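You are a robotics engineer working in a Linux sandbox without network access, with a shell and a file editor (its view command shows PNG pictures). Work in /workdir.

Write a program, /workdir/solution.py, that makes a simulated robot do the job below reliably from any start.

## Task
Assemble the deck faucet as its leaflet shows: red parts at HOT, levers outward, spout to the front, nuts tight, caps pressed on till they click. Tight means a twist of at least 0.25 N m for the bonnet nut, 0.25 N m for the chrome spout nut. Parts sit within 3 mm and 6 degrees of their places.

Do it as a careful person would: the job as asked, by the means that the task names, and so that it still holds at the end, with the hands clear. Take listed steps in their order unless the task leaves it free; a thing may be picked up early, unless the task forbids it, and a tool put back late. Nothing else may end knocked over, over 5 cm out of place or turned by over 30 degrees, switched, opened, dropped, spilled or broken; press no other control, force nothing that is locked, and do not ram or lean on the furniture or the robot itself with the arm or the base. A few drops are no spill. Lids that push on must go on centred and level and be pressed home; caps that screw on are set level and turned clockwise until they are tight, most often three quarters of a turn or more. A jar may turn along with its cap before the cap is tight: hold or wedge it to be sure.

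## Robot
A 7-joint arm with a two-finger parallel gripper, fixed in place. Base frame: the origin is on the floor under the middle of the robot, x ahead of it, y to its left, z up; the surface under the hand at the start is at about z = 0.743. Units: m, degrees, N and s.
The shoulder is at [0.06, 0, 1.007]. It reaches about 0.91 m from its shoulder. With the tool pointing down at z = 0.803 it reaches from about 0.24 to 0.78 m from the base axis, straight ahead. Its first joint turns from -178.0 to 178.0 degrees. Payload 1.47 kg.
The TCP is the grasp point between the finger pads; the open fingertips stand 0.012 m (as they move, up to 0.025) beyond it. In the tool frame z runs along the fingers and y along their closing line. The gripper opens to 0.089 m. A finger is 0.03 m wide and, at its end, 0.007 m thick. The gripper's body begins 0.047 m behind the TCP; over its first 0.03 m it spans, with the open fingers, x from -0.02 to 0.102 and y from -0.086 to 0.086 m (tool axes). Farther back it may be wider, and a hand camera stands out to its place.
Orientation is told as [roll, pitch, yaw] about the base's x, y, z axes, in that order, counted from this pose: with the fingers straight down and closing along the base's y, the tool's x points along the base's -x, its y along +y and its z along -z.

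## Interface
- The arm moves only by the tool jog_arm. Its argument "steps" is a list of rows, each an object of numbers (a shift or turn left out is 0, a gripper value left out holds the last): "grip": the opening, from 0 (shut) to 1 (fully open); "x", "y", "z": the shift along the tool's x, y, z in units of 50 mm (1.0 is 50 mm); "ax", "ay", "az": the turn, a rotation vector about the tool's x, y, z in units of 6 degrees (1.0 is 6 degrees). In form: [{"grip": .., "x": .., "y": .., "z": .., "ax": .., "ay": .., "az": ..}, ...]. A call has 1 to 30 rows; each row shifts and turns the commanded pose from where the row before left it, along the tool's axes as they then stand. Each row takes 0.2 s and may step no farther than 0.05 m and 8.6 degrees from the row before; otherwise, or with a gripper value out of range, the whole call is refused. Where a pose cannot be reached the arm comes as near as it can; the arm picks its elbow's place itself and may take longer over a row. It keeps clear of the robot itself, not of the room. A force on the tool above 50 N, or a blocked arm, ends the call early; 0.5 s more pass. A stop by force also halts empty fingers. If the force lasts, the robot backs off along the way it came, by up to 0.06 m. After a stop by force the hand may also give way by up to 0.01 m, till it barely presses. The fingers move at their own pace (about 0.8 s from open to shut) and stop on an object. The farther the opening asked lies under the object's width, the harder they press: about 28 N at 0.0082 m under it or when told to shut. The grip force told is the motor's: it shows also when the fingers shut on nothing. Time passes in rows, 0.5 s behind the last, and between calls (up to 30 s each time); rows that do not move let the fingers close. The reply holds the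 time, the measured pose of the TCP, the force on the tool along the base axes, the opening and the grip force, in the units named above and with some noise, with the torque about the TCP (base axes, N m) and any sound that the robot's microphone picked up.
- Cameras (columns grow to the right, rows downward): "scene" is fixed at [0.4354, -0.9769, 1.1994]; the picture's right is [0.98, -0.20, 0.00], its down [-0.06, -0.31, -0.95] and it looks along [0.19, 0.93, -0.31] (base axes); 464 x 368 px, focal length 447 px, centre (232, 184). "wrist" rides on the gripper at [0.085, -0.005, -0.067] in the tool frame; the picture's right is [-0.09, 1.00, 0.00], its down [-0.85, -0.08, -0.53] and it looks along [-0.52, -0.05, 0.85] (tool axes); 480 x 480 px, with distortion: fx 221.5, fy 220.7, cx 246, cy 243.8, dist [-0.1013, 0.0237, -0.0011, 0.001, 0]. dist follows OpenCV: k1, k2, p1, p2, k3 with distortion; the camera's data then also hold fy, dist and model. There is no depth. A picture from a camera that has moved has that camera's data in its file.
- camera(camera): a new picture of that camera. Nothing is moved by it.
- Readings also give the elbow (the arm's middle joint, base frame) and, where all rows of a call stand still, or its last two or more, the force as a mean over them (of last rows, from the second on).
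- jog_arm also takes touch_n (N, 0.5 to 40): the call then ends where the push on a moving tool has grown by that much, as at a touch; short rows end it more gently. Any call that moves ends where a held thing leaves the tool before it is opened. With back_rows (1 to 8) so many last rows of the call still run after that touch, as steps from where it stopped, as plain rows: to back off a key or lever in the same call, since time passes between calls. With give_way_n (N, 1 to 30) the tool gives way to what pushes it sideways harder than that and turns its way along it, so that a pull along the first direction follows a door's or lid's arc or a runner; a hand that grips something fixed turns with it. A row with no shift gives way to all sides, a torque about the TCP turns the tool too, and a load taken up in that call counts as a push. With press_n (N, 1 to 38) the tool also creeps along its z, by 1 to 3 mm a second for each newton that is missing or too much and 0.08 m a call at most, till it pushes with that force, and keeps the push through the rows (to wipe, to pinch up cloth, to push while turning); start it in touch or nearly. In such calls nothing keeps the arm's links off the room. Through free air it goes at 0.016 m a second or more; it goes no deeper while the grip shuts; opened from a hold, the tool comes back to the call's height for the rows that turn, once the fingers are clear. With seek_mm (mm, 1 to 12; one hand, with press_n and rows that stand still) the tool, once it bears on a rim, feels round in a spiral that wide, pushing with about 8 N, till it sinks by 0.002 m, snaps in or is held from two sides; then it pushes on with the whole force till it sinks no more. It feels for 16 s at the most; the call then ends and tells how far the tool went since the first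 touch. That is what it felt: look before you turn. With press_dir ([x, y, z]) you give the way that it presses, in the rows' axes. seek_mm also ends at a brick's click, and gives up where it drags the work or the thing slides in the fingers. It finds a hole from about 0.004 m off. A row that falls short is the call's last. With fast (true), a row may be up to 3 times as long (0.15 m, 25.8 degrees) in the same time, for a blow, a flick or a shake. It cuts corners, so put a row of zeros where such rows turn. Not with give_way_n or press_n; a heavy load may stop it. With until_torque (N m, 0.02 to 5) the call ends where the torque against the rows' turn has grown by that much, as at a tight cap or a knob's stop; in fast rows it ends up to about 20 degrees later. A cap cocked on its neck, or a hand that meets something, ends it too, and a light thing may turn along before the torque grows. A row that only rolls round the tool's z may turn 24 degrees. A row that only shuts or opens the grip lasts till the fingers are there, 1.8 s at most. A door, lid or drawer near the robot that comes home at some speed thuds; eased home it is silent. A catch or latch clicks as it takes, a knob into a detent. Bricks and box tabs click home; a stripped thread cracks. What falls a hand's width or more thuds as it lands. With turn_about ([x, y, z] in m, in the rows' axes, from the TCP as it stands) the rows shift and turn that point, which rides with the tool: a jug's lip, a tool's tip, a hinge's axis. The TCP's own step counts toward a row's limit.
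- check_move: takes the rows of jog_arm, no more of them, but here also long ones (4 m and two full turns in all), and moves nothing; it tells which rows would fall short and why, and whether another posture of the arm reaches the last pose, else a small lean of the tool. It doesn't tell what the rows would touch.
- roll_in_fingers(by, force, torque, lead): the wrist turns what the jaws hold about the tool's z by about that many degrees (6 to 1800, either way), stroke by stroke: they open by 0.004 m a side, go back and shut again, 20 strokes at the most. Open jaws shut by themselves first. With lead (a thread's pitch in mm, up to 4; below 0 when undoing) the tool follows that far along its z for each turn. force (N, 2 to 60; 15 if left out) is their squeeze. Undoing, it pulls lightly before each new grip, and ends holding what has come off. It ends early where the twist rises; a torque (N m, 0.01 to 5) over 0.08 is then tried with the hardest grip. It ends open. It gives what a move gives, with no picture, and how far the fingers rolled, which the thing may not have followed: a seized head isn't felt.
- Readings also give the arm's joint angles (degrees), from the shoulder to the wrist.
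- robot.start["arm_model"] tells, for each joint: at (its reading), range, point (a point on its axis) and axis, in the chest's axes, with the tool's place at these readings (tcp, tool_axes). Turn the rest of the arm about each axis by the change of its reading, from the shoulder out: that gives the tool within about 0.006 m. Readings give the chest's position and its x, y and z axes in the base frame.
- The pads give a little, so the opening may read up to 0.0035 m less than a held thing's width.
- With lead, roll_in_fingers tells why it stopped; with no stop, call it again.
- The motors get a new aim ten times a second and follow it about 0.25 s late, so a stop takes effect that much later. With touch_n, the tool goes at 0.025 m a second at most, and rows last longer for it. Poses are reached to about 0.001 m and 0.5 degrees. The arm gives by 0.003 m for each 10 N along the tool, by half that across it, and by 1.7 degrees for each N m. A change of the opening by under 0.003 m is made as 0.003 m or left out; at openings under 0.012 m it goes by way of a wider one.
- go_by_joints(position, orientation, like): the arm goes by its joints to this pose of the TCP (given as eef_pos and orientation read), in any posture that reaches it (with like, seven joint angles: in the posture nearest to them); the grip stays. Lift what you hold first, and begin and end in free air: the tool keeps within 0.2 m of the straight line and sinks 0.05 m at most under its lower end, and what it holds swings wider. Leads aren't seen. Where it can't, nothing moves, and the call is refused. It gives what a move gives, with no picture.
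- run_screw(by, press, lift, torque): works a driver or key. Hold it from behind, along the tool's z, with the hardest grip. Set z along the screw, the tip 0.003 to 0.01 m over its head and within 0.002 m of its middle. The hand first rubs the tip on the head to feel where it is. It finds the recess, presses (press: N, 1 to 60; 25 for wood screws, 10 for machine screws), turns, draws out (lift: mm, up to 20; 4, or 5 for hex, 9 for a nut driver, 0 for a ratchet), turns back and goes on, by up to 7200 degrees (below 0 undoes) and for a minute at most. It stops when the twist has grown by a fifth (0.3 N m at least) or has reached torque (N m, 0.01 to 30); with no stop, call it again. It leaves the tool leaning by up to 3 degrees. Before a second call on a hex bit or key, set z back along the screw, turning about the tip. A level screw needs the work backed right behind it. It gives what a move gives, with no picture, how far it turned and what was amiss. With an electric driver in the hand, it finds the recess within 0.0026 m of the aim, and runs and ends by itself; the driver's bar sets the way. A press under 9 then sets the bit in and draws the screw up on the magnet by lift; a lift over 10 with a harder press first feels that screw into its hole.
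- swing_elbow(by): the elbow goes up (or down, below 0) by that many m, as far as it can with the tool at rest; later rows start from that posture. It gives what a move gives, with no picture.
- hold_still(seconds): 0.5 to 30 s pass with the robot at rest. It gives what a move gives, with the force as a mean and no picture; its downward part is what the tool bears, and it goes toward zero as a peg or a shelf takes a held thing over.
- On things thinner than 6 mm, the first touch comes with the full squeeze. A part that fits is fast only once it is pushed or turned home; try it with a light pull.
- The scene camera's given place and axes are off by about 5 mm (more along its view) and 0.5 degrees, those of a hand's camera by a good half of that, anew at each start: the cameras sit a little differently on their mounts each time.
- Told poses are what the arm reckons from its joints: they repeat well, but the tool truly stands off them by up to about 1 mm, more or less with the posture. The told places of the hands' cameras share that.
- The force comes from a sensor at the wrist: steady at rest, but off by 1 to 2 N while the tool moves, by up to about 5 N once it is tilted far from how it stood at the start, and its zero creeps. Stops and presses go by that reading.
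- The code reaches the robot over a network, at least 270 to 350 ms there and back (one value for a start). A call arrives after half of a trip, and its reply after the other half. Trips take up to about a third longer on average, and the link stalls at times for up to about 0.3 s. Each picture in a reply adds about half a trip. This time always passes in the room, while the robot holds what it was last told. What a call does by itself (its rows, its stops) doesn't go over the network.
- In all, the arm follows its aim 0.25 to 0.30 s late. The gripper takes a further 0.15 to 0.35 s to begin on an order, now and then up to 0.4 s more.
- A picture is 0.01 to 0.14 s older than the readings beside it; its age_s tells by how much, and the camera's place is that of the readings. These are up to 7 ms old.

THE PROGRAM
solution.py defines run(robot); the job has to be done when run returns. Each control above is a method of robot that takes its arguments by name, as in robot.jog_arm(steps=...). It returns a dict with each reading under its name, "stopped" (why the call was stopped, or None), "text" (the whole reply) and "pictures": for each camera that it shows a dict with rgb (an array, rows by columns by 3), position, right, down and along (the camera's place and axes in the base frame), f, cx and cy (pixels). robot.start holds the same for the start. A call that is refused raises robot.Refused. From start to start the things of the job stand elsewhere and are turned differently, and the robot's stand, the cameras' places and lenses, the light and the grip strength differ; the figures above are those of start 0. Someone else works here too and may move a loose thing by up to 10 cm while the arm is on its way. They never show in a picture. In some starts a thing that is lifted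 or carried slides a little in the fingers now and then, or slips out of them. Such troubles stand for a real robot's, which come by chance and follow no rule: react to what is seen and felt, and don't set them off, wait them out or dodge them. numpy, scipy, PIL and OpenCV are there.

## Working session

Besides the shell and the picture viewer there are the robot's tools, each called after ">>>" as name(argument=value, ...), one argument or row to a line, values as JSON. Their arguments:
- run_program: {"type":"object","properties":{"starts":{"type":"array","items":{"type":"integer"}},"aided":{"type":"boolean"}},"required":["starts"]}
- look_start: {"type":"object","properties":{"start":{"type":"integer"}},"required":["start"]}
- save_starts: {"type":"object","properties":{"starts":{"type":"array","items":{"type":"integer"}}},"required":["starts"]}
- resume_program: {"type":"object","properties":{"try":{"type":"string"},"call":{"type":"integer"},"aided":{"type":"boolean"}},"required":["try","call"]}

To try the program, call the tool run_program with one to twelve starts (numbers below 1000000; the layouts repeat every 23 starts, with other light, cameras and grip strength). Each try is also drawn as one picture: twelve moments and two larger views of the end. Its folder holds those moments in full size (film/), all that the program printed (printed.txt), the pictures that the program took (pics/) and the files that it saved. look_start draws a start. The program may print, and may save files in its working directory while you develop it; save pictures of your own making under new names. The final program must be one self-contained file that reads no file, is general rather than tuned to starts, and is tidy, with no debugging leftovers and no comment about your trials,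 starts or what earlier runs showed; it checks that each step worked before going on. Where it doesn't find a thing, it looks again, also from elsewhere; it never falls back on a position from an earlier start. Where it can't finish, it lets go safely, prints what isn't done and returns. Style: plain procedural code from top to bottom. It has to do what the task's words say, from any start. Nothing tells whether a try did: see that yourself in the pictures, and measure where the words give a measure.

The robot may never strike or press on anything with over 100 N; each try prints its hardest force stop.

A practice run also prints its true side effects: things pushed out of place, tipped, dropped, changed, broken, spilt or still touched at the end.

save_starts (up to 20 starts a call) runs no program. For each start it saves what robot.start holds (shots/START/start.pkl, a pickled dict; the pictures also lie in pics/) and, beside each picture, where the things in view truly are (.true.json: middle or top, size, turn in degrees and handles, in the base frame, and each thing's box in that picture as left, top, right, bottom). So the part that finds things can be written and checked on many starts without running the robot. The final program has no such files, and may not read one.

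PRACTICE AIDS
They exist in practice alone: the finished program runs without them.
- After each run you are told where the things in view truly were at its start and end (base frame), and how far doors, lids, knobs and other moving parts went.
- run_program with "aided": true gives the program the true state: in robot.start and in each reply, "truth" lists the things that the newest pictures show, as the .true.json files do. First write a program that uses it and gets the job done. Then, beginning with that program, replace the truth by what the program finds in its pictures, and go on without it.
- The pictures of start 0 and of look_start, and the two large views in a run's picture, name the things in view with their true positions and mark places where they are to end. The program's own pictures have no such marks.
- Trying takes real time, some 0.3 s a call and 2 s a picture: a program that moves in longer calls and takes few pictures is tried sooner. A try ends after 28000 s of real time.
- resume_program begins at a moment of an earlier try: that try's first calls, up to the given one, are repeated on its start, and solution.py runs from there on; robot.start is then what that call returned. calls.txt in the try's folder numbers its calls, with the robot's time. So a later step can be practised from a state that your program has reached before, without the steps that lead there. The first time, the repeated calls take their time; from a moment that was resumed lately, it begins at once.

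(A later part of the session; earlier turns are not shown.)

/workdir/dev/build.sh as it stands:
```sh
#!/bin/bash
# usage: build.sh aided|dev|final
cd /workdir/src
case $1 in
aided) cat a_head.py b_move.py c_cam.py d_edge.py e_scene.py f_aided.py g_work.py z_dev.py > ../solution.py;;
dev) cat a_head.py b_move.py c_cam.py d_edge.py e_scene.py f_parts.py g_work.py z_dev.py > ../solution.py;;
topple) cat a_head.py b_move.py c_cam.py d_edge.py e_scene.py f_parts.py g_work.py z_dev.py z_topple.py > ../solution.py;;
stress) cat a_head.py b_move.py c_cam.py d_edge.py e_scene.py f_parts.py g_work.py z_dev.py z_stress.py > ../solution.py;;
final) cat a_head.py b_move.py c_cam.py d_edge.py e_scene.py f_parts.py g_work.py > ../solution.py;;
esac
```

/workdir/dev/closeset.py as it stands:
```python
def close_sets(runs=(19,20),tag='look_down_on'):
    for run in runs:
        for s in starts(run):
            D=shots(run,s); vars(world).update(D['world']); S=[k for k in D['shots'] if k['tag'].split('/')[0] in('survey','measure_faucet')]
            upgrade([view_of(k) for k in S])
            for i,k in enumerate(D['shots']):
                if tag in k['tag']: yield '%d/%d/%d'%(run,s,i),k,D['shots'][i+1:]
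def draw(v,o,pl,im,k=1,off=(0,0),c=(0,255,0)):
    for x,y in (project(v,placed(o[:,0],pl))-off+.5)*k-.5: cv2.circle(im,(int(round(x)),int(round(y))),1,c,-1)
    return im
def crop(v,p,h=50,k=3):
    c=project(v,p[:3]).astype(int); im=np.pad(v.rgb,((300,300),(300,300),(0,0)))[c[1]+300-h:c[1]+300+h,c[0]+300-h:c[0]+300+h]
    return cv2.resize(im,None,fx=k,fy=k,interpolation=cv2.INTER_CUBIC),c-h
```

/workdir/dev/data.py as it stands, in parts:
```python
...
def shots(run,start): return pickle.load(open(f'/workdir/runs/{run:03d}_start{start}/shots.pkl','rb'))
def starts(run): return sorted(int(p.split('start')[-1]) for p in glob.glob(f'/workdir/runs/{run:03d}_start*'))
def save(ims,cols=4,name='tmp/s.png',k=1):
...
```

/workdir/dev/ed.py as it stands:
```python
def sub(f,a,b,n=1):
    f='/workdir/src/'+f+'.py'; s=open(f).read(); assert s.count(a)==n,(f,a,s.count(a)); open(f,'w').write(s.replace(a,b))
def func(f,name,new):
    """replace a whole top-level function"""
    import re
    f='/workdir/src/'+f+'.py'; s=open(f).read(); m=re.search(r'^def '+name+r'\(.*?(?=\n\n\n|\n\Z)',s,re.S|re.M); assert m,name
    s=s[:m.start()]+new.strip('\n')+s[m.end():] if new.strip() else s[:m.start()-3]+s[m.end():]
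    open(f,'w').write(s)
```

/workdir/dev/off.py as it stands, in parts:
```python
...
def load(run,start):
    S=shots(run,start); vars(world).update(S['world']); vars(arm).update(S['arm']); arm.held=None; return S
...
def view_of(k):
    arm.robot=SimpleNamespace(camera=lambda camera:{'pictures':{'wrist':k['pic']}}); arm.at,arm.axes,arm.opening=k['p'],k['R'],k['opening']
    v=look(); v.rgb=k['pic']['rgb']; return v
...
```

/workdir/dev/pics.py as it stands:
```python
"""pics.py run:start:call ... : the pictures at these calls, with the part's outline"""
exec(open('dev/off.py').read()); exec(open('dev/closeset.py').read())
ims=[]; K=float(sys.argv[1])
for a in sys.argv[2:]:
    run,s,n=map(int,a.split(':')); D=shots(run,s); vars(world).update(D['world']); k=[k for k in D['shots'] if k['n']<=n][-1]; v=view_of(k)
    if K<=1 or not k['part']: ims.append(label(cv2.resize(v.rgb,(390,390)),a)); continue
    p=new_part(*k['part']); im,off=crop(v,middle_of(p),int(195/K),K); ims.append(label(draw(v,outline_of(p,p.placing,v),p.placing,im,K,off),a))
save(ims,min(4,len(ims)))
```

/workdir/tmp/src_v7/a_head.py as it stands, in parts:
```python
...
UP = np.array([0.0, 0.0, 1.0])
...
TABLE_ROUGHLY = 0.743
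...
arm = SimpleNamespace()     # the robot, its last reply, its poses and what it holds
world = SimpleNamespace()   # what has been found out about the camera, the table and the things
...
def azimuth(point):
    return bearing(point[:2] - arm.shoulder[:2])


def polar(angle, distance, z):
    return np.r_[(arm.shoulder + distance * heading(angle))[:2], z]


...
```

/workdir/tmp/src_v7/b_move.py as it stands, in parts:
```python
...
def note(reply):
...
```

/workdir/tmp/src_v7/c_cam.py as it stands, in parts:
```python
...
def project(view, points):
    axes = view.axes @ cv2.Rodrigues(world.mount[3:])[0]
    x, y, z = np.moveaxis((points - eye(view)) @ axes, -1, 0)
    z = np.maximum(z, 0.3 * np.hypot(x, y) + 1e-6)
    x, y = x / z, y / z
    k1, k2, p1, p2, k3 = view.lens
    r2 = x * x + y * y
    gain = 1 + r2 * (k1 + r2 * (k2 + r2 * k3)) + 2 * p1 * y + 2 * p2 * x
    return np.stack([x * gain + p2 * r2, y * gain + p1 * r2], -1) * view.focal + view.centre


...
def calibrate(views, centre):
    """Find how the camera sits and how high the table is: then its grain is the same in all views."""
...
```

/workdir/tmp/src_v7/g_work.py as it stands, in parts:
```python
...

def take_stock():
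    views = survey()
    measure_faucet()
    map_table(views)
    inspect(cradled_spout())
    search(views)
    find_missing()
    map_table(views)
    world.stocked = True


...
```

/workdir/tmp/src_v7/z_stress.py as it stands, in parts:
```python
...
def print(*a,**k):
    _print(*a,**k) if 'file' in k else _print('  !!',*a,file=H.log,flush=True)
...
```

```bash
cd /workdir && ls runs/055_start83 runs/055_start84; sed -i "s/def starts(run): return sorted(int(p.split('start')\[-1\]) for p in glob.glob(f'\/workdir\/runs\/{run:03d}_start\*'))/def starts(run): return sorted(int(p.split('start')[-1].split('\/')[0]) for p in glob.glob(f'\/workdir\/runs\/{run:03d}_start*\/shots.pkl'))/" dev/data.py; python3 dev/end.py 55 | tail -7; grep -n guess runs/055_start86/log.txt | cut -c1-170 | head -50; python3 - <<'E'
exec(open('/workdir/dev/off.py').read())
for s in (85,86,87):
    S=load(55,s); print(world.wood,world.paper,world.table,world.mount,world.faucet)
E
```

```text
runs/055_start83:
log.txt
pics
printed.txt
solution.py

runs/055_start84:
log.txt
pics
printed.txt
solution.py
55 85 17 sea+0 sea+0 car+0 car+0 nut+0 nut+0 cov+1 cov+1 lev+1 lev+1 but+1 but+1 rin+1 rin+1 spo+1 nut+2 cap+2
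55 86 0 
55 87 17 sea+1o2 sea+1 car+1 car+1 nut+1 nut+1 cov+2 cov+2 lev+1 lev+1o2 but+1 but+1 rin+2 rin+2 spo+1o3y-2 nut+2 cap+2
55 88 17 sea+1 sea+1 car+2 car+2 nut+1 nut+1 cov+2 cov+2 lev+2 lev+2 but+1 but+1 rin+2 rin+2 spo+1y-2 nut+2 cap+2
55 89 17 sea-1 sea-1 car-1 car-1 nut-1 nut-1 cov+0 cov+0 lev-0 lev-0 but-0 but-0 rin+0 rin+1 spo+0 nut+0 cap+0
55 90 17 sea-1 sea-1 car+0 car+0 nut-1 nut-1 cov+0 cov+0 lev-0 lev-0 but+1 but+1 rin+0 rin+1 spo+1 nut+1 cap+1
55 91 17 sea+0 sea+0 car+1 car+1 nut+1 nut+1 cov+1 cov+1 lev+0 lev+0 but+1 but+1 rin+1 rin+2 spo+1 nut+1 cap+1
38:  guess spout 0.00 [0.548 0.025] -> 
41:  guess red button 0.95 [ 0.68  -0.314] -> red cartridge r0 m1.34 l0.63 q0.23 e-4 [ 7. -4.] | red button r0 m1.30 l0.67 q0.63 e23 [ 7. -4.]
44:  guess seat 0.94 [0.567 0.146] -> 
47:  guess ring 0.94 [ 0.587 -0.166] -> 
50:  guess seat 0.92 [ 0.45  -0.204] -> seat r0 m1.72 l0.89 q0.47 e18 [-2. -2.] | cap r0 m1.19 l0.71 q0.16 e-5 [-3.  3.]
56:  guess bonnet nut 0.92 [0.655 0.161] -> 
59:  guess ring 0.91 [ 0.545 -0.224] -> ring r0 m1.61 l0.75 q0.52 e42 [-0. -1.] | ring r0 m0.64 l0.46 q0.15 e-16 [ 25. -18.]
62:  guess blue button 0.91 [0.545 0.319] -> blue button r0 m1.79 l0.97 q0.44 e11 [3. 8.] | blue cartridge r0 m0.93 l0.55 q0.21 e-7 [2. 6.]
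65:  guess cap 0.90 [0.515 0.096] -> cap r0 m1.63 l0.78 q0.58 e21 [1. 3.] | spout nut r0 m1.36 l0.66 q0.19 e-7 [4. 7.]
68:  guess bonnet nut 0.90 [ 0.677 -0.249] -> 
71:  guess spout nut 0.88 [0.725 0.294] -> 
74:  guess red button 0.87 [0.67  0.286] -> 
77:  guess lever 0.84 [ 0.63 -0.39] -> lever r0 m1.54 l0.79 q0.30 e8 [ 1. -0.] | seat r0 m1.33 l0.74 q0.21 e-3 [ 3. -1.]
80:  guess cover 0.82 [0.717 0.174] -> 
83:  guess cover 0.81 [ 0.852 -0.266] -> 
86:  guess lever 0.77 [0.551 0.018] -> 
89:  guess blue cartridge 0.74 [ 0.71  -0.211] -> 
108:  guess red button 0.83 [0.67  0.284] -> 
111:  guess ring 0.78 [ 0.587 -0.164] -> 
114:  guess red button 0.78 [0.757 0.349] -> 
117:  guess cover 0.71 [0.565 0.104] -> lever r0 m0.66 l0.47 q0.18 e-13 [ 5. 42.] | lever r0 m0.63 l0.46 q0.14 e-20 [ 5. 33.]
120:  guess red cartridge 0.69 [0.635 0.179] -> 
123:  guess spout 0.69 [ 0.252 -0.411] -> ring r0 m1.24 l0.62 q0.05 e-27 [-20. -79.] | spout r0 m1.24 l0.73 q0.28 e9 [-13.  23.]
127:  guess seat 0.67 [0.6   0.546] -> spout nut r0 m1.22 l0.57 q0.11 e-16 [ 6. -0.] | lever r0 m1.10 l0.60 q0.19 e-8 [-36.  28.]
130:  guess bonnet nut 0.67 [0.757 0.166] -> 
133:  guess spout 0.66 [ 0.6   -0.623] -> spout r0 m0.87 l0.66 q0.23 e-6 [-110.  -22.]
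136:  guess red cartridge 0.65 [ 0.677 -0.331] -> red button r0 m1.83 l0.98 q0.50 e13 [10. 13.] | red cartridge r0 m1.18 l0.73 q0.17 e-13 [ 9. 11.]
140:  guess spout 0.64 [0.225 0.417] -> spout r0 m0.81 l0.63 q0.15 e-27 [-27.  24.] | lever r0 m0.74 l0.60 q0.08 e-24 [-38. 113.]
143:  guess red cartridge 0.64 [ 0.692 -0.221] -> 
146:  guess seat 0.00 [ 0.632 -0.116] -> 
152:  guess seat 0.00 [ 0.629 -0.073] -> 
158:  guess seat 0.00 [0.625 0.011] -> 
164:  guess seat 0.00 [0.623 0.054] -> 
186:  guess ring 0.92 [ 0.587 -0.164] -> 
189:  guess bonnet nut 0.84 [ 0.678 -0.216] -> 
192:  guess red cartridge 0.84 [0.675 0.262] -> 
196:  guess blue cartridge 0.81 [ 0.717 -0.181] -> 
199:  guess lever 0.79 [ 0.551 -0.009] -> 
202:  guess bonnet nut 0.78 [ 0.682 -0.239] -> 
205:  guess lever 0.77 [0.541 0.04 ] -> 
208:  guess cover 0.75 [ 0.238 -0.51 ] -> spout r0 m1.34 l0.64 q0.19 e-17 [  8. -52.] | spout r0 m1.29 l0.62 q0.18 e-19 [  8. -43.]
212:  guess cover 0.75 [0.774 0.503] -> spout r0 m1.24 l0.58 q0.12 e-37 [ -0. -46.] | spout r0 m1.21 l0.57 q0.15 e-27 [-20. -53.]
215:  guess cover 0.74 [0.726 0.162] -> 
219:  guess lever 0.72 [ 0.247 -0.349] -> lever r180 m1.22 l0.59 q0.08 e-30 [-48.  35.] | lever r0 m1.22 l0.58 q0.08 e-27 [-51.  37.]
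222:  guess seat 0.00 [ 0.632 -0.116] -> 
228:  guess seat 0.00 [ 0.629 -0.073] -> 
234:  guess seat 0.00 [0.625 0.011] -> 
240:  guess seat 0.00 [0.623 0.054] -> 
263:  guess lever 0.78 [0.578 0.342] -> 
266:  guess bonnet nut 0.73 [ 0.652 -0.275] -> bonnet nut r0 m1.56 l0.69 q0.63 e56 [29. 26.] | bonnet nut r90 m1.45 l0.73 q0.24 e0 [23.  6.]
[4.9496 0.1221 0.333 ] [ 5.0401 -0.0287  0.0033] 0.7369783892075671 [-0.0048  0.0014 -0.0031 -0.0002 -0.0019  0.0009] [ 0.6396 -0.1478  0.7976 -7.4949  0.      0.      1.015 ]
[5.1821 0.0667 0.1409] [ 5.2979 -0.0419 -0.0075] 0.7398427968459579 [ 0.0012  0.0014 -0.0028 -0.0035  0.0025  0.0026] [ 0.6723 -0.0288  0.7942  2.861   0.      0.      1.0646]
[4.9695 0.1035 0.1456] [ 5.284   0.022  -0.0659] 0.7398060887472184 [ 0.0021  0.004  -0.0027 -0.0004 -0.0004 -0.0078] [0.6605 0.1247 0.7992 7.8278 0.     0.     0.9305]
```

```bash
cd /workdir && tail -n 2 runs/055_start83/log.txt runs/055_start84/log.txt | cut -c1-200; cat runs/055_start83/printed.txt runs/055_start84/printed.txt; python3 dev/pics.py 1 55:86:6 55:86:10 55:86:26 55:86:37 55:86:41 55:86:43 55:86:45 55:86:50; grep -n picture runs/055_start86/log.txt | sed -n '1,24p' | cut -d' ' -f1,2 | sed 's/take_stock//' | tr '\n' ' '
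```

```text
==> runs/055_start83/log.txt <==
177 416.1 bring_within_reach/find_missing/look_from/travel None [0.0498, -0.3988, 1.1062] [0.1, -0.2, 88.3] F [-0.2, 0.1, 0.5] Tz 0.01 o 0.0889  
178 bring_within_reach/find_missing/look_from picture 64

==> runs/055_start84/log.txt <==
192 437.6 fit/fetch/look_again/inspect/look_down_on/look_from/travel red cartridge [0.5179, 0.3478, 0.8658] [-0.2, -0.1, -124.3] F [-0.2, -0.5, 0.2] Tz -0.01 o 0.0293  TRUE [0.566, 0.422, 0.774] -35.0
193 fit/fetch/look_again/inspect/look_down_on/look_from picture 53
79 the bonnet nut is no longer where it was.
82 the bonnet nut is not where it was.
161 the lever slipped out of the fingers.
4:4 /survey/look_from 6:6 /survey/look_from 8:8 /survey/look_from 10:10 /survey/look_from 12:12 /survey/look_from 14:14 /survey/look_from 16:16 /survey/look_from 18:18 /survey/look_from 20:20 /survey/look_from 22:22 /survey/look_from 24:24 /measure_faucet/look_from 26:26 /measure_faucet/look_from 28:28 /measure_faucet/look_from 30:30 /measure_faucet/look_from 32:32 /measure_faucet/look_from 34:34 /measure_faucet/look_from 37:37 /inspect/look_down_on/look_from 40:39 /search/inspect/look_down_on/look_from 43:41 /search/inspect/look_down_on/look_from 46:43 /search/inspect/look_down_on/look_from 49:45 /search/inspect/look_down_on/look_from 55:50 /search/inspect/look_down_on/look_from 58:52 /search/inspect/look_down_on/look_from 61:54 /search/inspect/look_down_on/look_from 
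```

View /workdir/tmp/s.png

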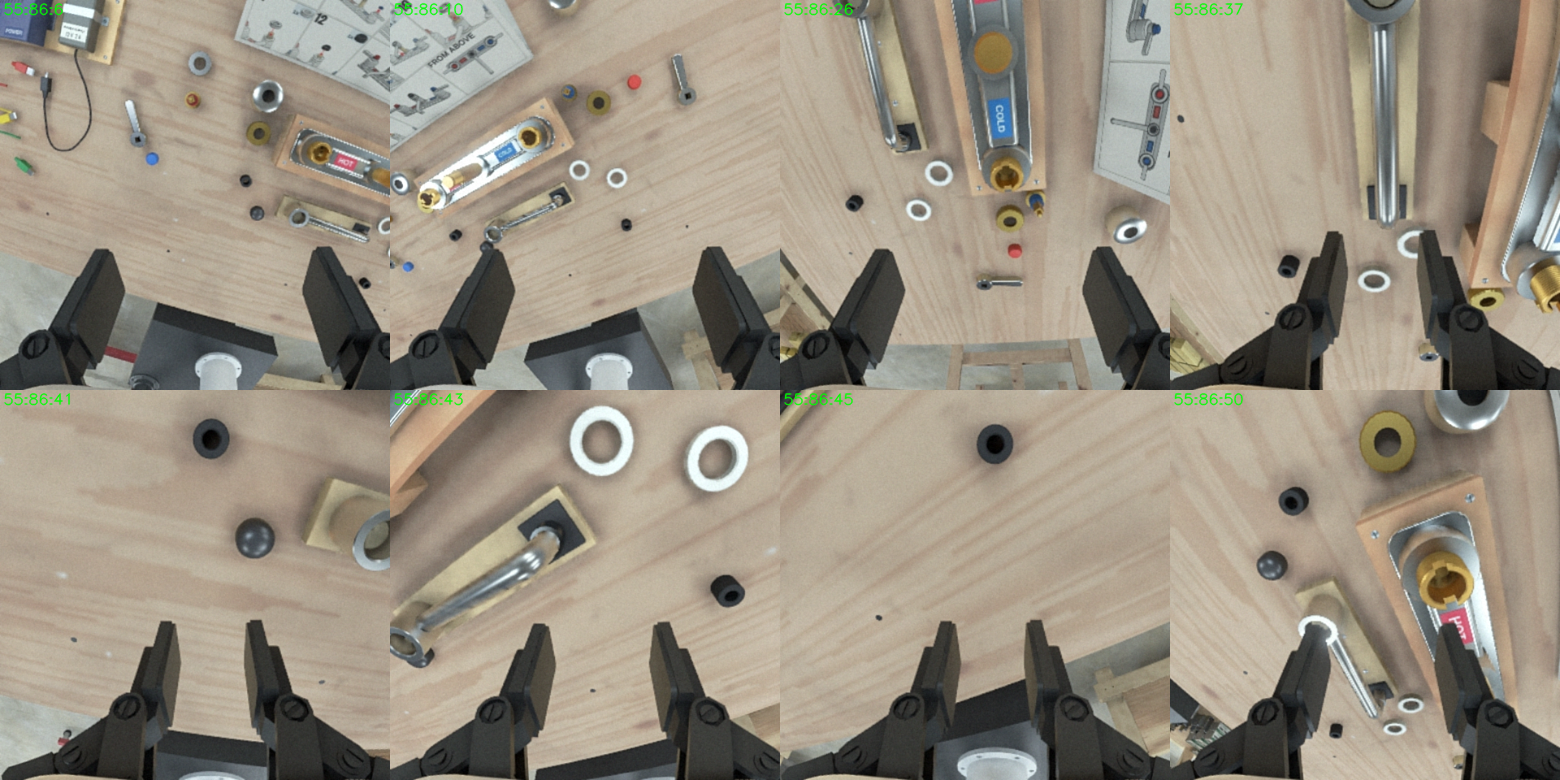

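```bash
cd /workdir && python3 - <<'E'
import json,glob,numpy as np
L={}
for d in sorted(glob.glob('runs/0*_start*')):
    f=sorted(glob.glob(d+'/pics/*wrist*.json'))
    if f:
        j=json.load(open(f[0])); L[int(d.split('start')[1])]=(j.get('f'),j.get('cx'),j.get('cy'),j.get('model'),*(j.get('dist') or [0]*5))
A=np.array([v[:3]+v[4:] for v in L.values()],float); print(len(A),A.min(0),A.max(0),{v[3] for v in L.values()})
for s in sorted(L,key=lambda s:1+11.1*L[s][4]+123*L[s][5])[:8]: print(s,L[s],1+11.1*L[s][4]+123*L[s][5])
E
free -m
```

```text
74 [ 1.700e+02  2.256e+02  2.256e+02 -1.061e-01 -1.170e-02 -2.600e-03
 -2.800e-03  0.000e+00] [ 2.986e+02  2.544e+02  2.544e+02 -2.880e-02  4.270e-02  3.500e-03
  2.900e-03  0.000e+00] {'radial'}
86 (298.6, 247.8, 243.3, 'radial', -0.0734, -0.0117, -0.0006, -0.0002, 0) -1.25384
16 (254.1, 239.0, 225.9, 'radial', -0.0798, 0.0038, 0.0005, 0.0014, 0) 0.58162
90 (220.7, 237.6, 254.4, 'radial', -0.0519, 0.0013, -0.0002, -0.0004, 0) 0.5838099999999999
35 (206.2, 233.8, 250.6, 'radial', -0.0403, 0.0004, -0.001, 0.0015, 0) 0.60187
54 (234.9, 236.0, 241.1, 'radial', -0.0576, 0.004, 0.0006, -0.0001, 0) 0.8526400000000001
19 (210.1, 254.2, 233.1, 'radial', -0.0661, 0.0054, 0.0007, 0.0006, 0) 0.9304899999999999
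88 (204.1, 233.4, 237.7, 'radial', -0.0288, 0.0024, 0.0003, 0.0007, 0) 0.9755199999999999
82 (217.5, 253.9, 250.6, 'radial', -0.0384, 0.0033, -0.0011, -0.0002, 0) 0.97966
               total        used        free      shared  buff/cache   available
Mem:            3984         385        3450          13         387        3599
Swap:              0           0           0
```

```bash
cd /workdir && python3 - <<'E'
import json,glob,numpy as np
L={}
for d in sorted(glob.glob('runs/0*_start*')):
    f=sorted(glob.glob(d+'/pics/*wrist*.json'))
    if f:
        j=json.load(open(f[0])); L[int(d.split('start')[1])]=j
print(' '.join('%d:%d'%(s,L[s]['f']) for s in sorted(L,key=lambda s:L[s]['f'])))
print(L[86])
E
ls shots | tr '\n' ' '
```

```text
64:170 58:176 52:178 30:180 1:180 22:183 78:184 57:184 66:186 32:188 60:188 80:188 41:189 83:189 55:190 14:190 15:191 40:191 53:191 50:192 56:192 34:195 27:196 6:196 31:199 37:200 18:200 33:201 49:201 91:202 88:204 69:204 35:206 76:206 85:207 25:207 73:208 3:209 36:209 19:210 87:212 65:214 79:214 5:215 59:217 82:217 68:217 74:219 75:220 48:220 90:220 0:221 71:221 63:223 81:223 67:223 20:224 42:224 51:224 89:225 17:225 45:229 21:230 44:230 84:232 77:232 70:234 54:234 39:237 43:240 38:243 72:253 16:254 86:298
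{'position': [0.2391, 0.3217, 1.2351], 'right': [0.0502, 0.9977, -0.0455], 'down': [0.8543, -0.0193, 0.5193], 'along': [0.5173, -0.0649, -0.8533], 'f': 298.6, 'cx': 247.8, 'cy': 243.3, 'fy': 298.0, 'dist': [-0.0734, -0.0117, -0.0006, -0.0002, 0], 'model': 'radial', 'age_s': 0.033}
0 1 10 11 12 13 14 15 16 17 18 19 2 20 21 22 23 24 3 4 5 6 7 8 9 
```

>>> save_starts(
  starts=[100,101,102,103,104,105,106,107,108,109,110,111,112,113,114,115,116,117,118,119],
)

```text
shots/100: start.pkl, pics/000_scene.true.json, pics/000_wrist.true.json
shots/101: start.pkl, pics/000_scene.true.json, pics/000_wrist.true.json
shots/102: start.pkl, pics/000_scene.true.json, pics/000_wrist.true.json
shots/103: start.pkl, pics/000_scene.true.json, pics/000_wrist.true.json
shots/104: start.pkl, pics/000_scene.true.json, pics/000_wrist.true.json
shots/105: start.pkl, pics/000_scene.true.json, pics/000_wrist.true.json
shots/106: start.pkl, pics/000_scene.true.json, pics/000_wrist.true.json
shots/107: start.pkl, pics/000_scene.true.json, pics/000_wrist.true.json
shots/108: start.pkl, pics/000_scene.true.json, pics/000_wrist.true.json
shots/109: start.pkl, pics/000_scene.true.json, pics/000_wrist.true.json
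shots/110: start.pkl, pics/000_scene.true.json, pics/000_wrist.true.json
shots/111: start.pkl, pics/000_scene.true.json, pics/000_wrist.true.json
shots/112: start.pkl, pics/000_scene.true.json, pics/000_wrist.true.json
shots/113: start.pkl, pics/000_scene.true.json, pics/000_wrist.true.json
shots/114: start.pkl, pics/000_scene.true.json, pics/000_wrist.true.json
shots/115: start.pkl, pics/000_scene.true.json, pics/000_wrist.true.json
shots/116: start.pkl, pics/000_scene.true.json, pics/000_wrist.true.json
shots/117: start.pkl, pics/000_scene.true.json, pics/000_wrist.true.json
shots/118: start.pkl, pics/000_scene.true.json, pics/000_wrist.true.json
shots/119: start.pkl, pics/000_scene.true.json, pics/000_wrist.true.json
```

>>> save_starts(
  starts=[120,121,122,123,124,125,126,127,128,129,130,131,132,133,134,135,136,137,138,139],
)

```text
shots/120: start.pkl, pics/000_scene.true.json, pics/000_wrist.true.json
shots/121: start.pkl, pics/000_scene.true.json, pics/000_wrist.true.json
shots/122: start.pkl, pics/000_scene.true.json, pics/000_wrist.true.json
shots/123: start.pkl, pics/000_scene.true.json, pics/000_wrist.true.json
shots/124: start.pkl, pics/000_scene.true.json, pics/000_wrist.true.json
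shots/125: start.pkl, pics/000_scene.true.json, pics/000_wrist.true.json
shots/126: start.pkl, pics/000_scene.true.json, pics/000_wrist.true.json
shots/127: start.pkl, pics/000_scene.true.json, pics/000_wrist.true.json
shots/128: start.pkl, pics/000_scene.true.json, pics/000_wrist.true.json
shots/129: start.pkl, pics/000_scene.true.json, pics/000_wrist.true.json
shots/130: start.pkl, pics/000_scene.true.json, pics/000_wrist.true.json
shots/131: start.pkl, pics/000_scene.true.json, pics/000_wrist.true.json
shots/132: start.pkl, pics/000_scene.true.json, pics/000_wrist.true.json
shots/133: start.pkl, pics/000_scene.true.json, pics/000_wrist.true.json
shots/134: start.pkl, pics/000_scene.true.json, pics/000_wrist.true.json
shots/135: start.pkl, pics/000_scene.true.json, pics/000_wrist.true.json
shots/136: start.pkl, pics/000_scene.true.json, pics/000_wrist.true.json
shots/137: start.pkl, pics/000_scene.true.json, pics/000_wrist.true.json
shots/138: start.pkl, pics/000_scene.true.json, pics/000_wrist.true.json
shots/139: start.pkl, pics/000_scene.true.json, pics/000_wrist.true.json
```

>>> save_starts(
  starts=[140,141,142,143,144,145,146,147,148,149,150,151,152,153,154,155,156,157,158,159],
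)

```text
shots/140: start.pkl, pics/000_scene.true.json, pics/000_wrist.true.json
shots/141: start.pkl, pics/000_scene.true.json, pics/000_wrist.true.json
shots/142: start.pkl, pics/000_scene.true.json, pics/000_wrist.true.json
shots/143: start.pkl, pics/000_scene.true.json, pics/000_wrist.true.json
shots/144: start.pkl, pics/000_scene.true.json, pics/000_wrist.true.json
shots/145: start.pkl, pics/000_scene.true.json, pics/000_wrist.true.json
shots/146: start.pkl, pics/000_scene.true.json, pics/000_wrist.true.json
shots/147: start.pkl, pics/000_scene.true.json, pics/000_wrist.true.json
shots/148: start.pkl, pics/000_scene.true.json, pics/000_wrist.true.json
shots/149: start.pkl, pics/000_scene.true.json, pics/000_wrist.true.json
shots/150: start.pkl, pics/000_scene.true.json, pics/000_wrist.true.json
shots/151: start.pkl, pics/000_scene.true.json, pics/000_wrist.true.json
shots/152: start.pkl, pics/000_scene.true.json, pics/000_wrist.true.json
shots/153: start.pkl, pics/000_scene.true.json, pics/000_wrist.true.json
shots/154: start.pkl, pics/000_scene.true.json, pics/000_wrist.true.json
shots/155: start.pkl, pics/000_scene.true.json, pics/000_wrist.true.json
shots/156: start.pkl, pics/000_scene.true.json, pics/000_wrist.true.json
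shots/157: start.pkl, pics/000_scene.true.json, pics/000_wrist.true.json
shots/158: start.pkl, pics/000_scene.true.json, pics/000_wrist.true.json
shots/159: start.pkl, pics/000_scene.true.json, pics/000_wrist.true.json
```

>>> save_starts(
  starts=[160,161,162,163,164,165,166,167,168,169,170,171,172,173,174,175,176,177,178,179],
)

```text
shots/160: start.pkl, pics/000_scene.true.json, pics/000_wrist.true.json
shots/161: start.pkl, pics/000_scene.true.json, pics/000_wrist.true.json
shots/162: start.pkl, pics/000_scene.true.json, pics/000_wrist.true.json
shots/163: start.pkl, pics/000_scene.true.json, pics/000_wrist.true.json
shots/164: start.pkl, pics/000_scene.true.json, pics/000_wrist.true.json
shots/165: start.pkl, pics/000_scene.true.json, pics/000_wrist.true.json
shots/166: start.pkl, pics/000_scene.true.json, pics/000_wrist.true.json
shots/167: start.pkl, pics/000_scene.true.json, pics/000_wrist.true.json
shots/168: start.pkl, pics/000_scene.true.json, pics/000_wrist.true.json
shots/169: start.pkl, pics/000_scene.true.json, pics/000_wrist.true.json
shots/170: start.pkl, pics/000_scene.true.json, pics/000_wrist.true.json
shots/171: start.pkl, pics/000_scene.true.json, pics/000_wrist.true.json
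shots/172: start.pkl, pics/000_scene.true.json, pics/000_wrist.true.json
shots/173: start.pkl, pics/000_scene.true.json, pics/000_wrist.true.json
shots/174: start.pkl, pics/000_scene.true.json, pics/000_wrist.true.json
shots/175: start.pkl, pics/000_scene.true.json, pics/000_wrist.true.json
shots/176: start.pkl, pics/000_scene.true.json, pics/000_wrist.true.json
shots/177: start.pkl, pics/000_scene.true.json, pics/000_wrist.true.json
shots/178: start.pkl, pics/000_scene.true.json, pics/000_wrist.true.json
shots/179: start.pkl, pics/000_scene.true.json, pics/000_wrist.true.json
```

>>> save_starts(
  starts=[180,181,182,183,184,185,186,187,188,189,190,191,192,193,194,195,196,197,198,199],
)

```text
shots/180: start.pkl, pics/000_scene.true.json, pics/000_wrist.true.json
shots/181: start.pkl, pics/000_scene.true.json, pics/000_wrist.true.json
shots/182: start.pkl, pics/000_scene.true.json, pics/000_wrist.true.json
shots/183: start.pkl, pics/000_scene.true.json, pics/000_wrist.true.json
shots/184: start.pkl, pics/000_scene.true.json, pics/000_wrist.true.json
shots/185: start.pkl, pics/000_scene.true.json, pics/000_wrist.true.json
shots/186: start.pkl, pics/000_scene.true.json, pics/000_wrist.true.json
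shots/187: start.pkl, pics/000_scene.true.json, pics/000_wrist.true.json
shots/188: start.pkl, pics/000_scene.true.json, pics/000_wrist.true.json
shots/189: start.pkl, pics/000_scene.true.json, pics/000_wrist.true.json
shots/190: start.pkl, pics/000_scene.true.json, pics/000_wrist.true.json
shots/191: start.pkl, pics/000_scene.true.json, pics/000_wrist.true.json
shots/192: start.pkl, pics/000_scene.true.json, pics/000_wrist.true.json
shots/193: start.pkl, pics/000_scene.true.json, pics/000_wrist.true.json
shots/194: start.pkl, pics/000_scene.true.json, pics/000_wrist.true.json
shots/195: start.pkl, pics/000_scene.true.json, pics/000_wrist.true.json
shots/196: start.pkl, pics/000_scene.true.json, pics/000_wrist.true.json
shots/197: start.pkl, pics/000_scene.true.json, pics/000_wrist.true.json
shots/198: start.pkl, pics/000_scene.true.json, pics/000_wrist.true.json
shots/199: start.pkl, pics/000_scene.true.json, pics/000_wrist.true.json
```

```bash
cd /workdir && cat > dev/lens.py <<'E'
exec(open('/workdir/dev/off.py').read())
R={}
def row(p,at,axes):
    rgb=np.float32(p['rgb']); g=rgb.mean(-1); al=np.array(p['along'])@axes; rt=np.array(p['right'])@axes
    v=SimpleNamespace(place=np.zeros(3),axes=np.c_[rt,np.array(p['down'])@axes,al],lens=p['dist'],focal=np.array([p['f'],p['fy']]),centre=np.array([p['cx'],p['cy']])); world.mount=np.zeros(6)
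    lap=np.abs(g-cv2.GaussianBlur(g,(0,0),1.0))
    return dict(f=p['f'],k1=p['dist'][0],k2=p['dist'][1],nadir=project(v,UP)[1],nadx=project(v,UP)[0],pitch=np.degrees(np.arcsin(-al[0])),roll=np.degrees(np.arcsin(rt[0])),cx=((p['position']-at)@axes)[0]*1000,cz=((p['position']-at)@axes)[2]*1000,bright=np.median(g[:240]),sat=(rgb.max(-1)>253).mean()*100,noise=np.median(lap),sharp=np.percentile(lap,99.7),size=rgb.shape[0])
for d in glob.glob('shots/1??'):
    S=pickle.load(open(d+'/start.pkl','rb')); arm.clicked=False; S.setdefault('text',''); note(S); R[int(d[6:])]=row(S['pictures']['wrist'],arm.at,arm.axes)
k=shots(55,86)['shots'][0]; R[86]=row(k['pic'],k['p'],k['R'])
for key in R[86]:
    o=sorted(R,key=lambda s:R[s][key]); print(key,' '.join('%d:%.3g'%(s,R[s][key]) for s in o[:5]),'.. %.3g ..'%R[o[len(o)//2]][key],' '.join('%d:%.3g'%(s,R[s][key]) for s in o[-5:]))
E
python3 dev/lens.py
```

```text
f 165:174 140:176 164:179 112:180 104:181 .. 208 .. 190:253 115:264 109:267 132:288 86:299
k1 180:-0.107 183:-0.107 196:-0.105 131:-0.104 127:-0.104 .. -0.0697 .. 163:-0.0321 124:-0.0317 118:-0.0313 184:-0.0296 157:-0.028
k2 86:-0.0117 199:-0.0092 118:-0.0091 157:-0.0062 132:-0.0055 .. 0.0157 .. 159:0.0362 101:0.0386 175:0.0402 194:0.0419 128:0.0453
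nadir 86:66.6 190:67.8 118:70.9 170:74.7 106:75 .. 116 .. 126:145 174:147 165:149 161:152 154:155
nadx 113:206 195:208 157:211 101:214 183:217 .. 240 .. 86:263 107:265 164:265 146:266 124:267
pitch 119:26 189:26.4 154:26.4 172:26.4 163:26.4 .. 30.4 .. 118:35.6 124:35.7 133:35.9 153:36 155:36.1
roll 160:-6.35 127:-6.15 110:-5.92 115:-5.88 116:-5.43 .. -0.498 .. 193:5.76 163:5.78 144:5.83 190:6.07 114:6.54
cx 144:83.4 170:83.5 166:83.8 136:84 140:84.3 .. 90.1 .. 133:95.7 148:96 182:96.2 147:96.3 137:96.9
cz 139:-69.3 107:-69.3 121:-69.1 137:-69 100:-69 .. -66 .. 150:-62.6 156:-62.5 140:-62.5 184:-62.3 144:-62.1
bright 151:120 141:123 115:124 196:124 124:125 .. 152 .. 161:182 116:188 122:192 162:192 133:208
sat 138:0 181:0 134:0 176:0 102:0 .. 0.00217 .. 198:0.0881 167:0.128 194:0.328 169:0.422 133:11
noise 134:0.574 151:0.574 164:0.589 103:0.612 159:0.618 .. 0.945 .. 179:1.52 198:1.54 178:1.57 193:1.58 142:1.61
sharp 159:12.5 155:13.1 127:13.2 124:13.8 126:14.5 .. 26.5 .. 154:43.7 142:44.3 136:44.5 178:45.7 194:48.7
size 194:480 158:480 138:480 181:480 174:480 .. 480 .. 161:480 191:480 140:480 153:480 86:480
```

```bash
cd /workdir && cat > tmp/e.py <<'E'
exec(open('dev/ed.py').read())
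sub('c_cam','''    r2 = x * x + y * y
''','''    r2 = np.minimum(x * x + y * y, 1.7 * np.sum((view.centre / view.focal) ** 2))   # the model holds in the picture
''')
E
python3 tmp/e.py; cat > tmp/t.py <<'E'
exec(open('/workdir/dev/off.py').read())
for s in (86,85):
    S=load(55,s); print(world.table,world.faucet[2]-0.06,world.mount)
    V=[view_of(k) for k in S['shots'] if 'survey' in k['tag']]
    world.mount=np.zeros(6); world.table=TABLE_ROUGHLY
    calibrate(V,polar(azimuth(world.faucet),0.55,0)); print(world.table,world.mount,[t['centre'][2]-t['size'][2]/2 for t in S['shots'][3]['truth'] if 'bonnet' in t['name']])
E
python3 tmp/t.py; dev/build.sh dev
```

```text
0.7398427968459579 0.7341589112733469 [ 0.0012  0.0014 -0.0028 -0.0035  0.0025  0.0026]
0.7331385858748835 [ 0.002   0.0021 -0.003  -0.0021  0.0019  0.002 ] [0.734, 0.734]
0.7369783892075671 0.7376264869368179 [-0.0048  0.0014 -0.0031 -0.0002 -0.0019  0.0009]
0.7372803744481511 [-0.0045  0.0015 -0.0031 -0.0004 -0.0018  0.0008] [0.7375, 0.7375]
```

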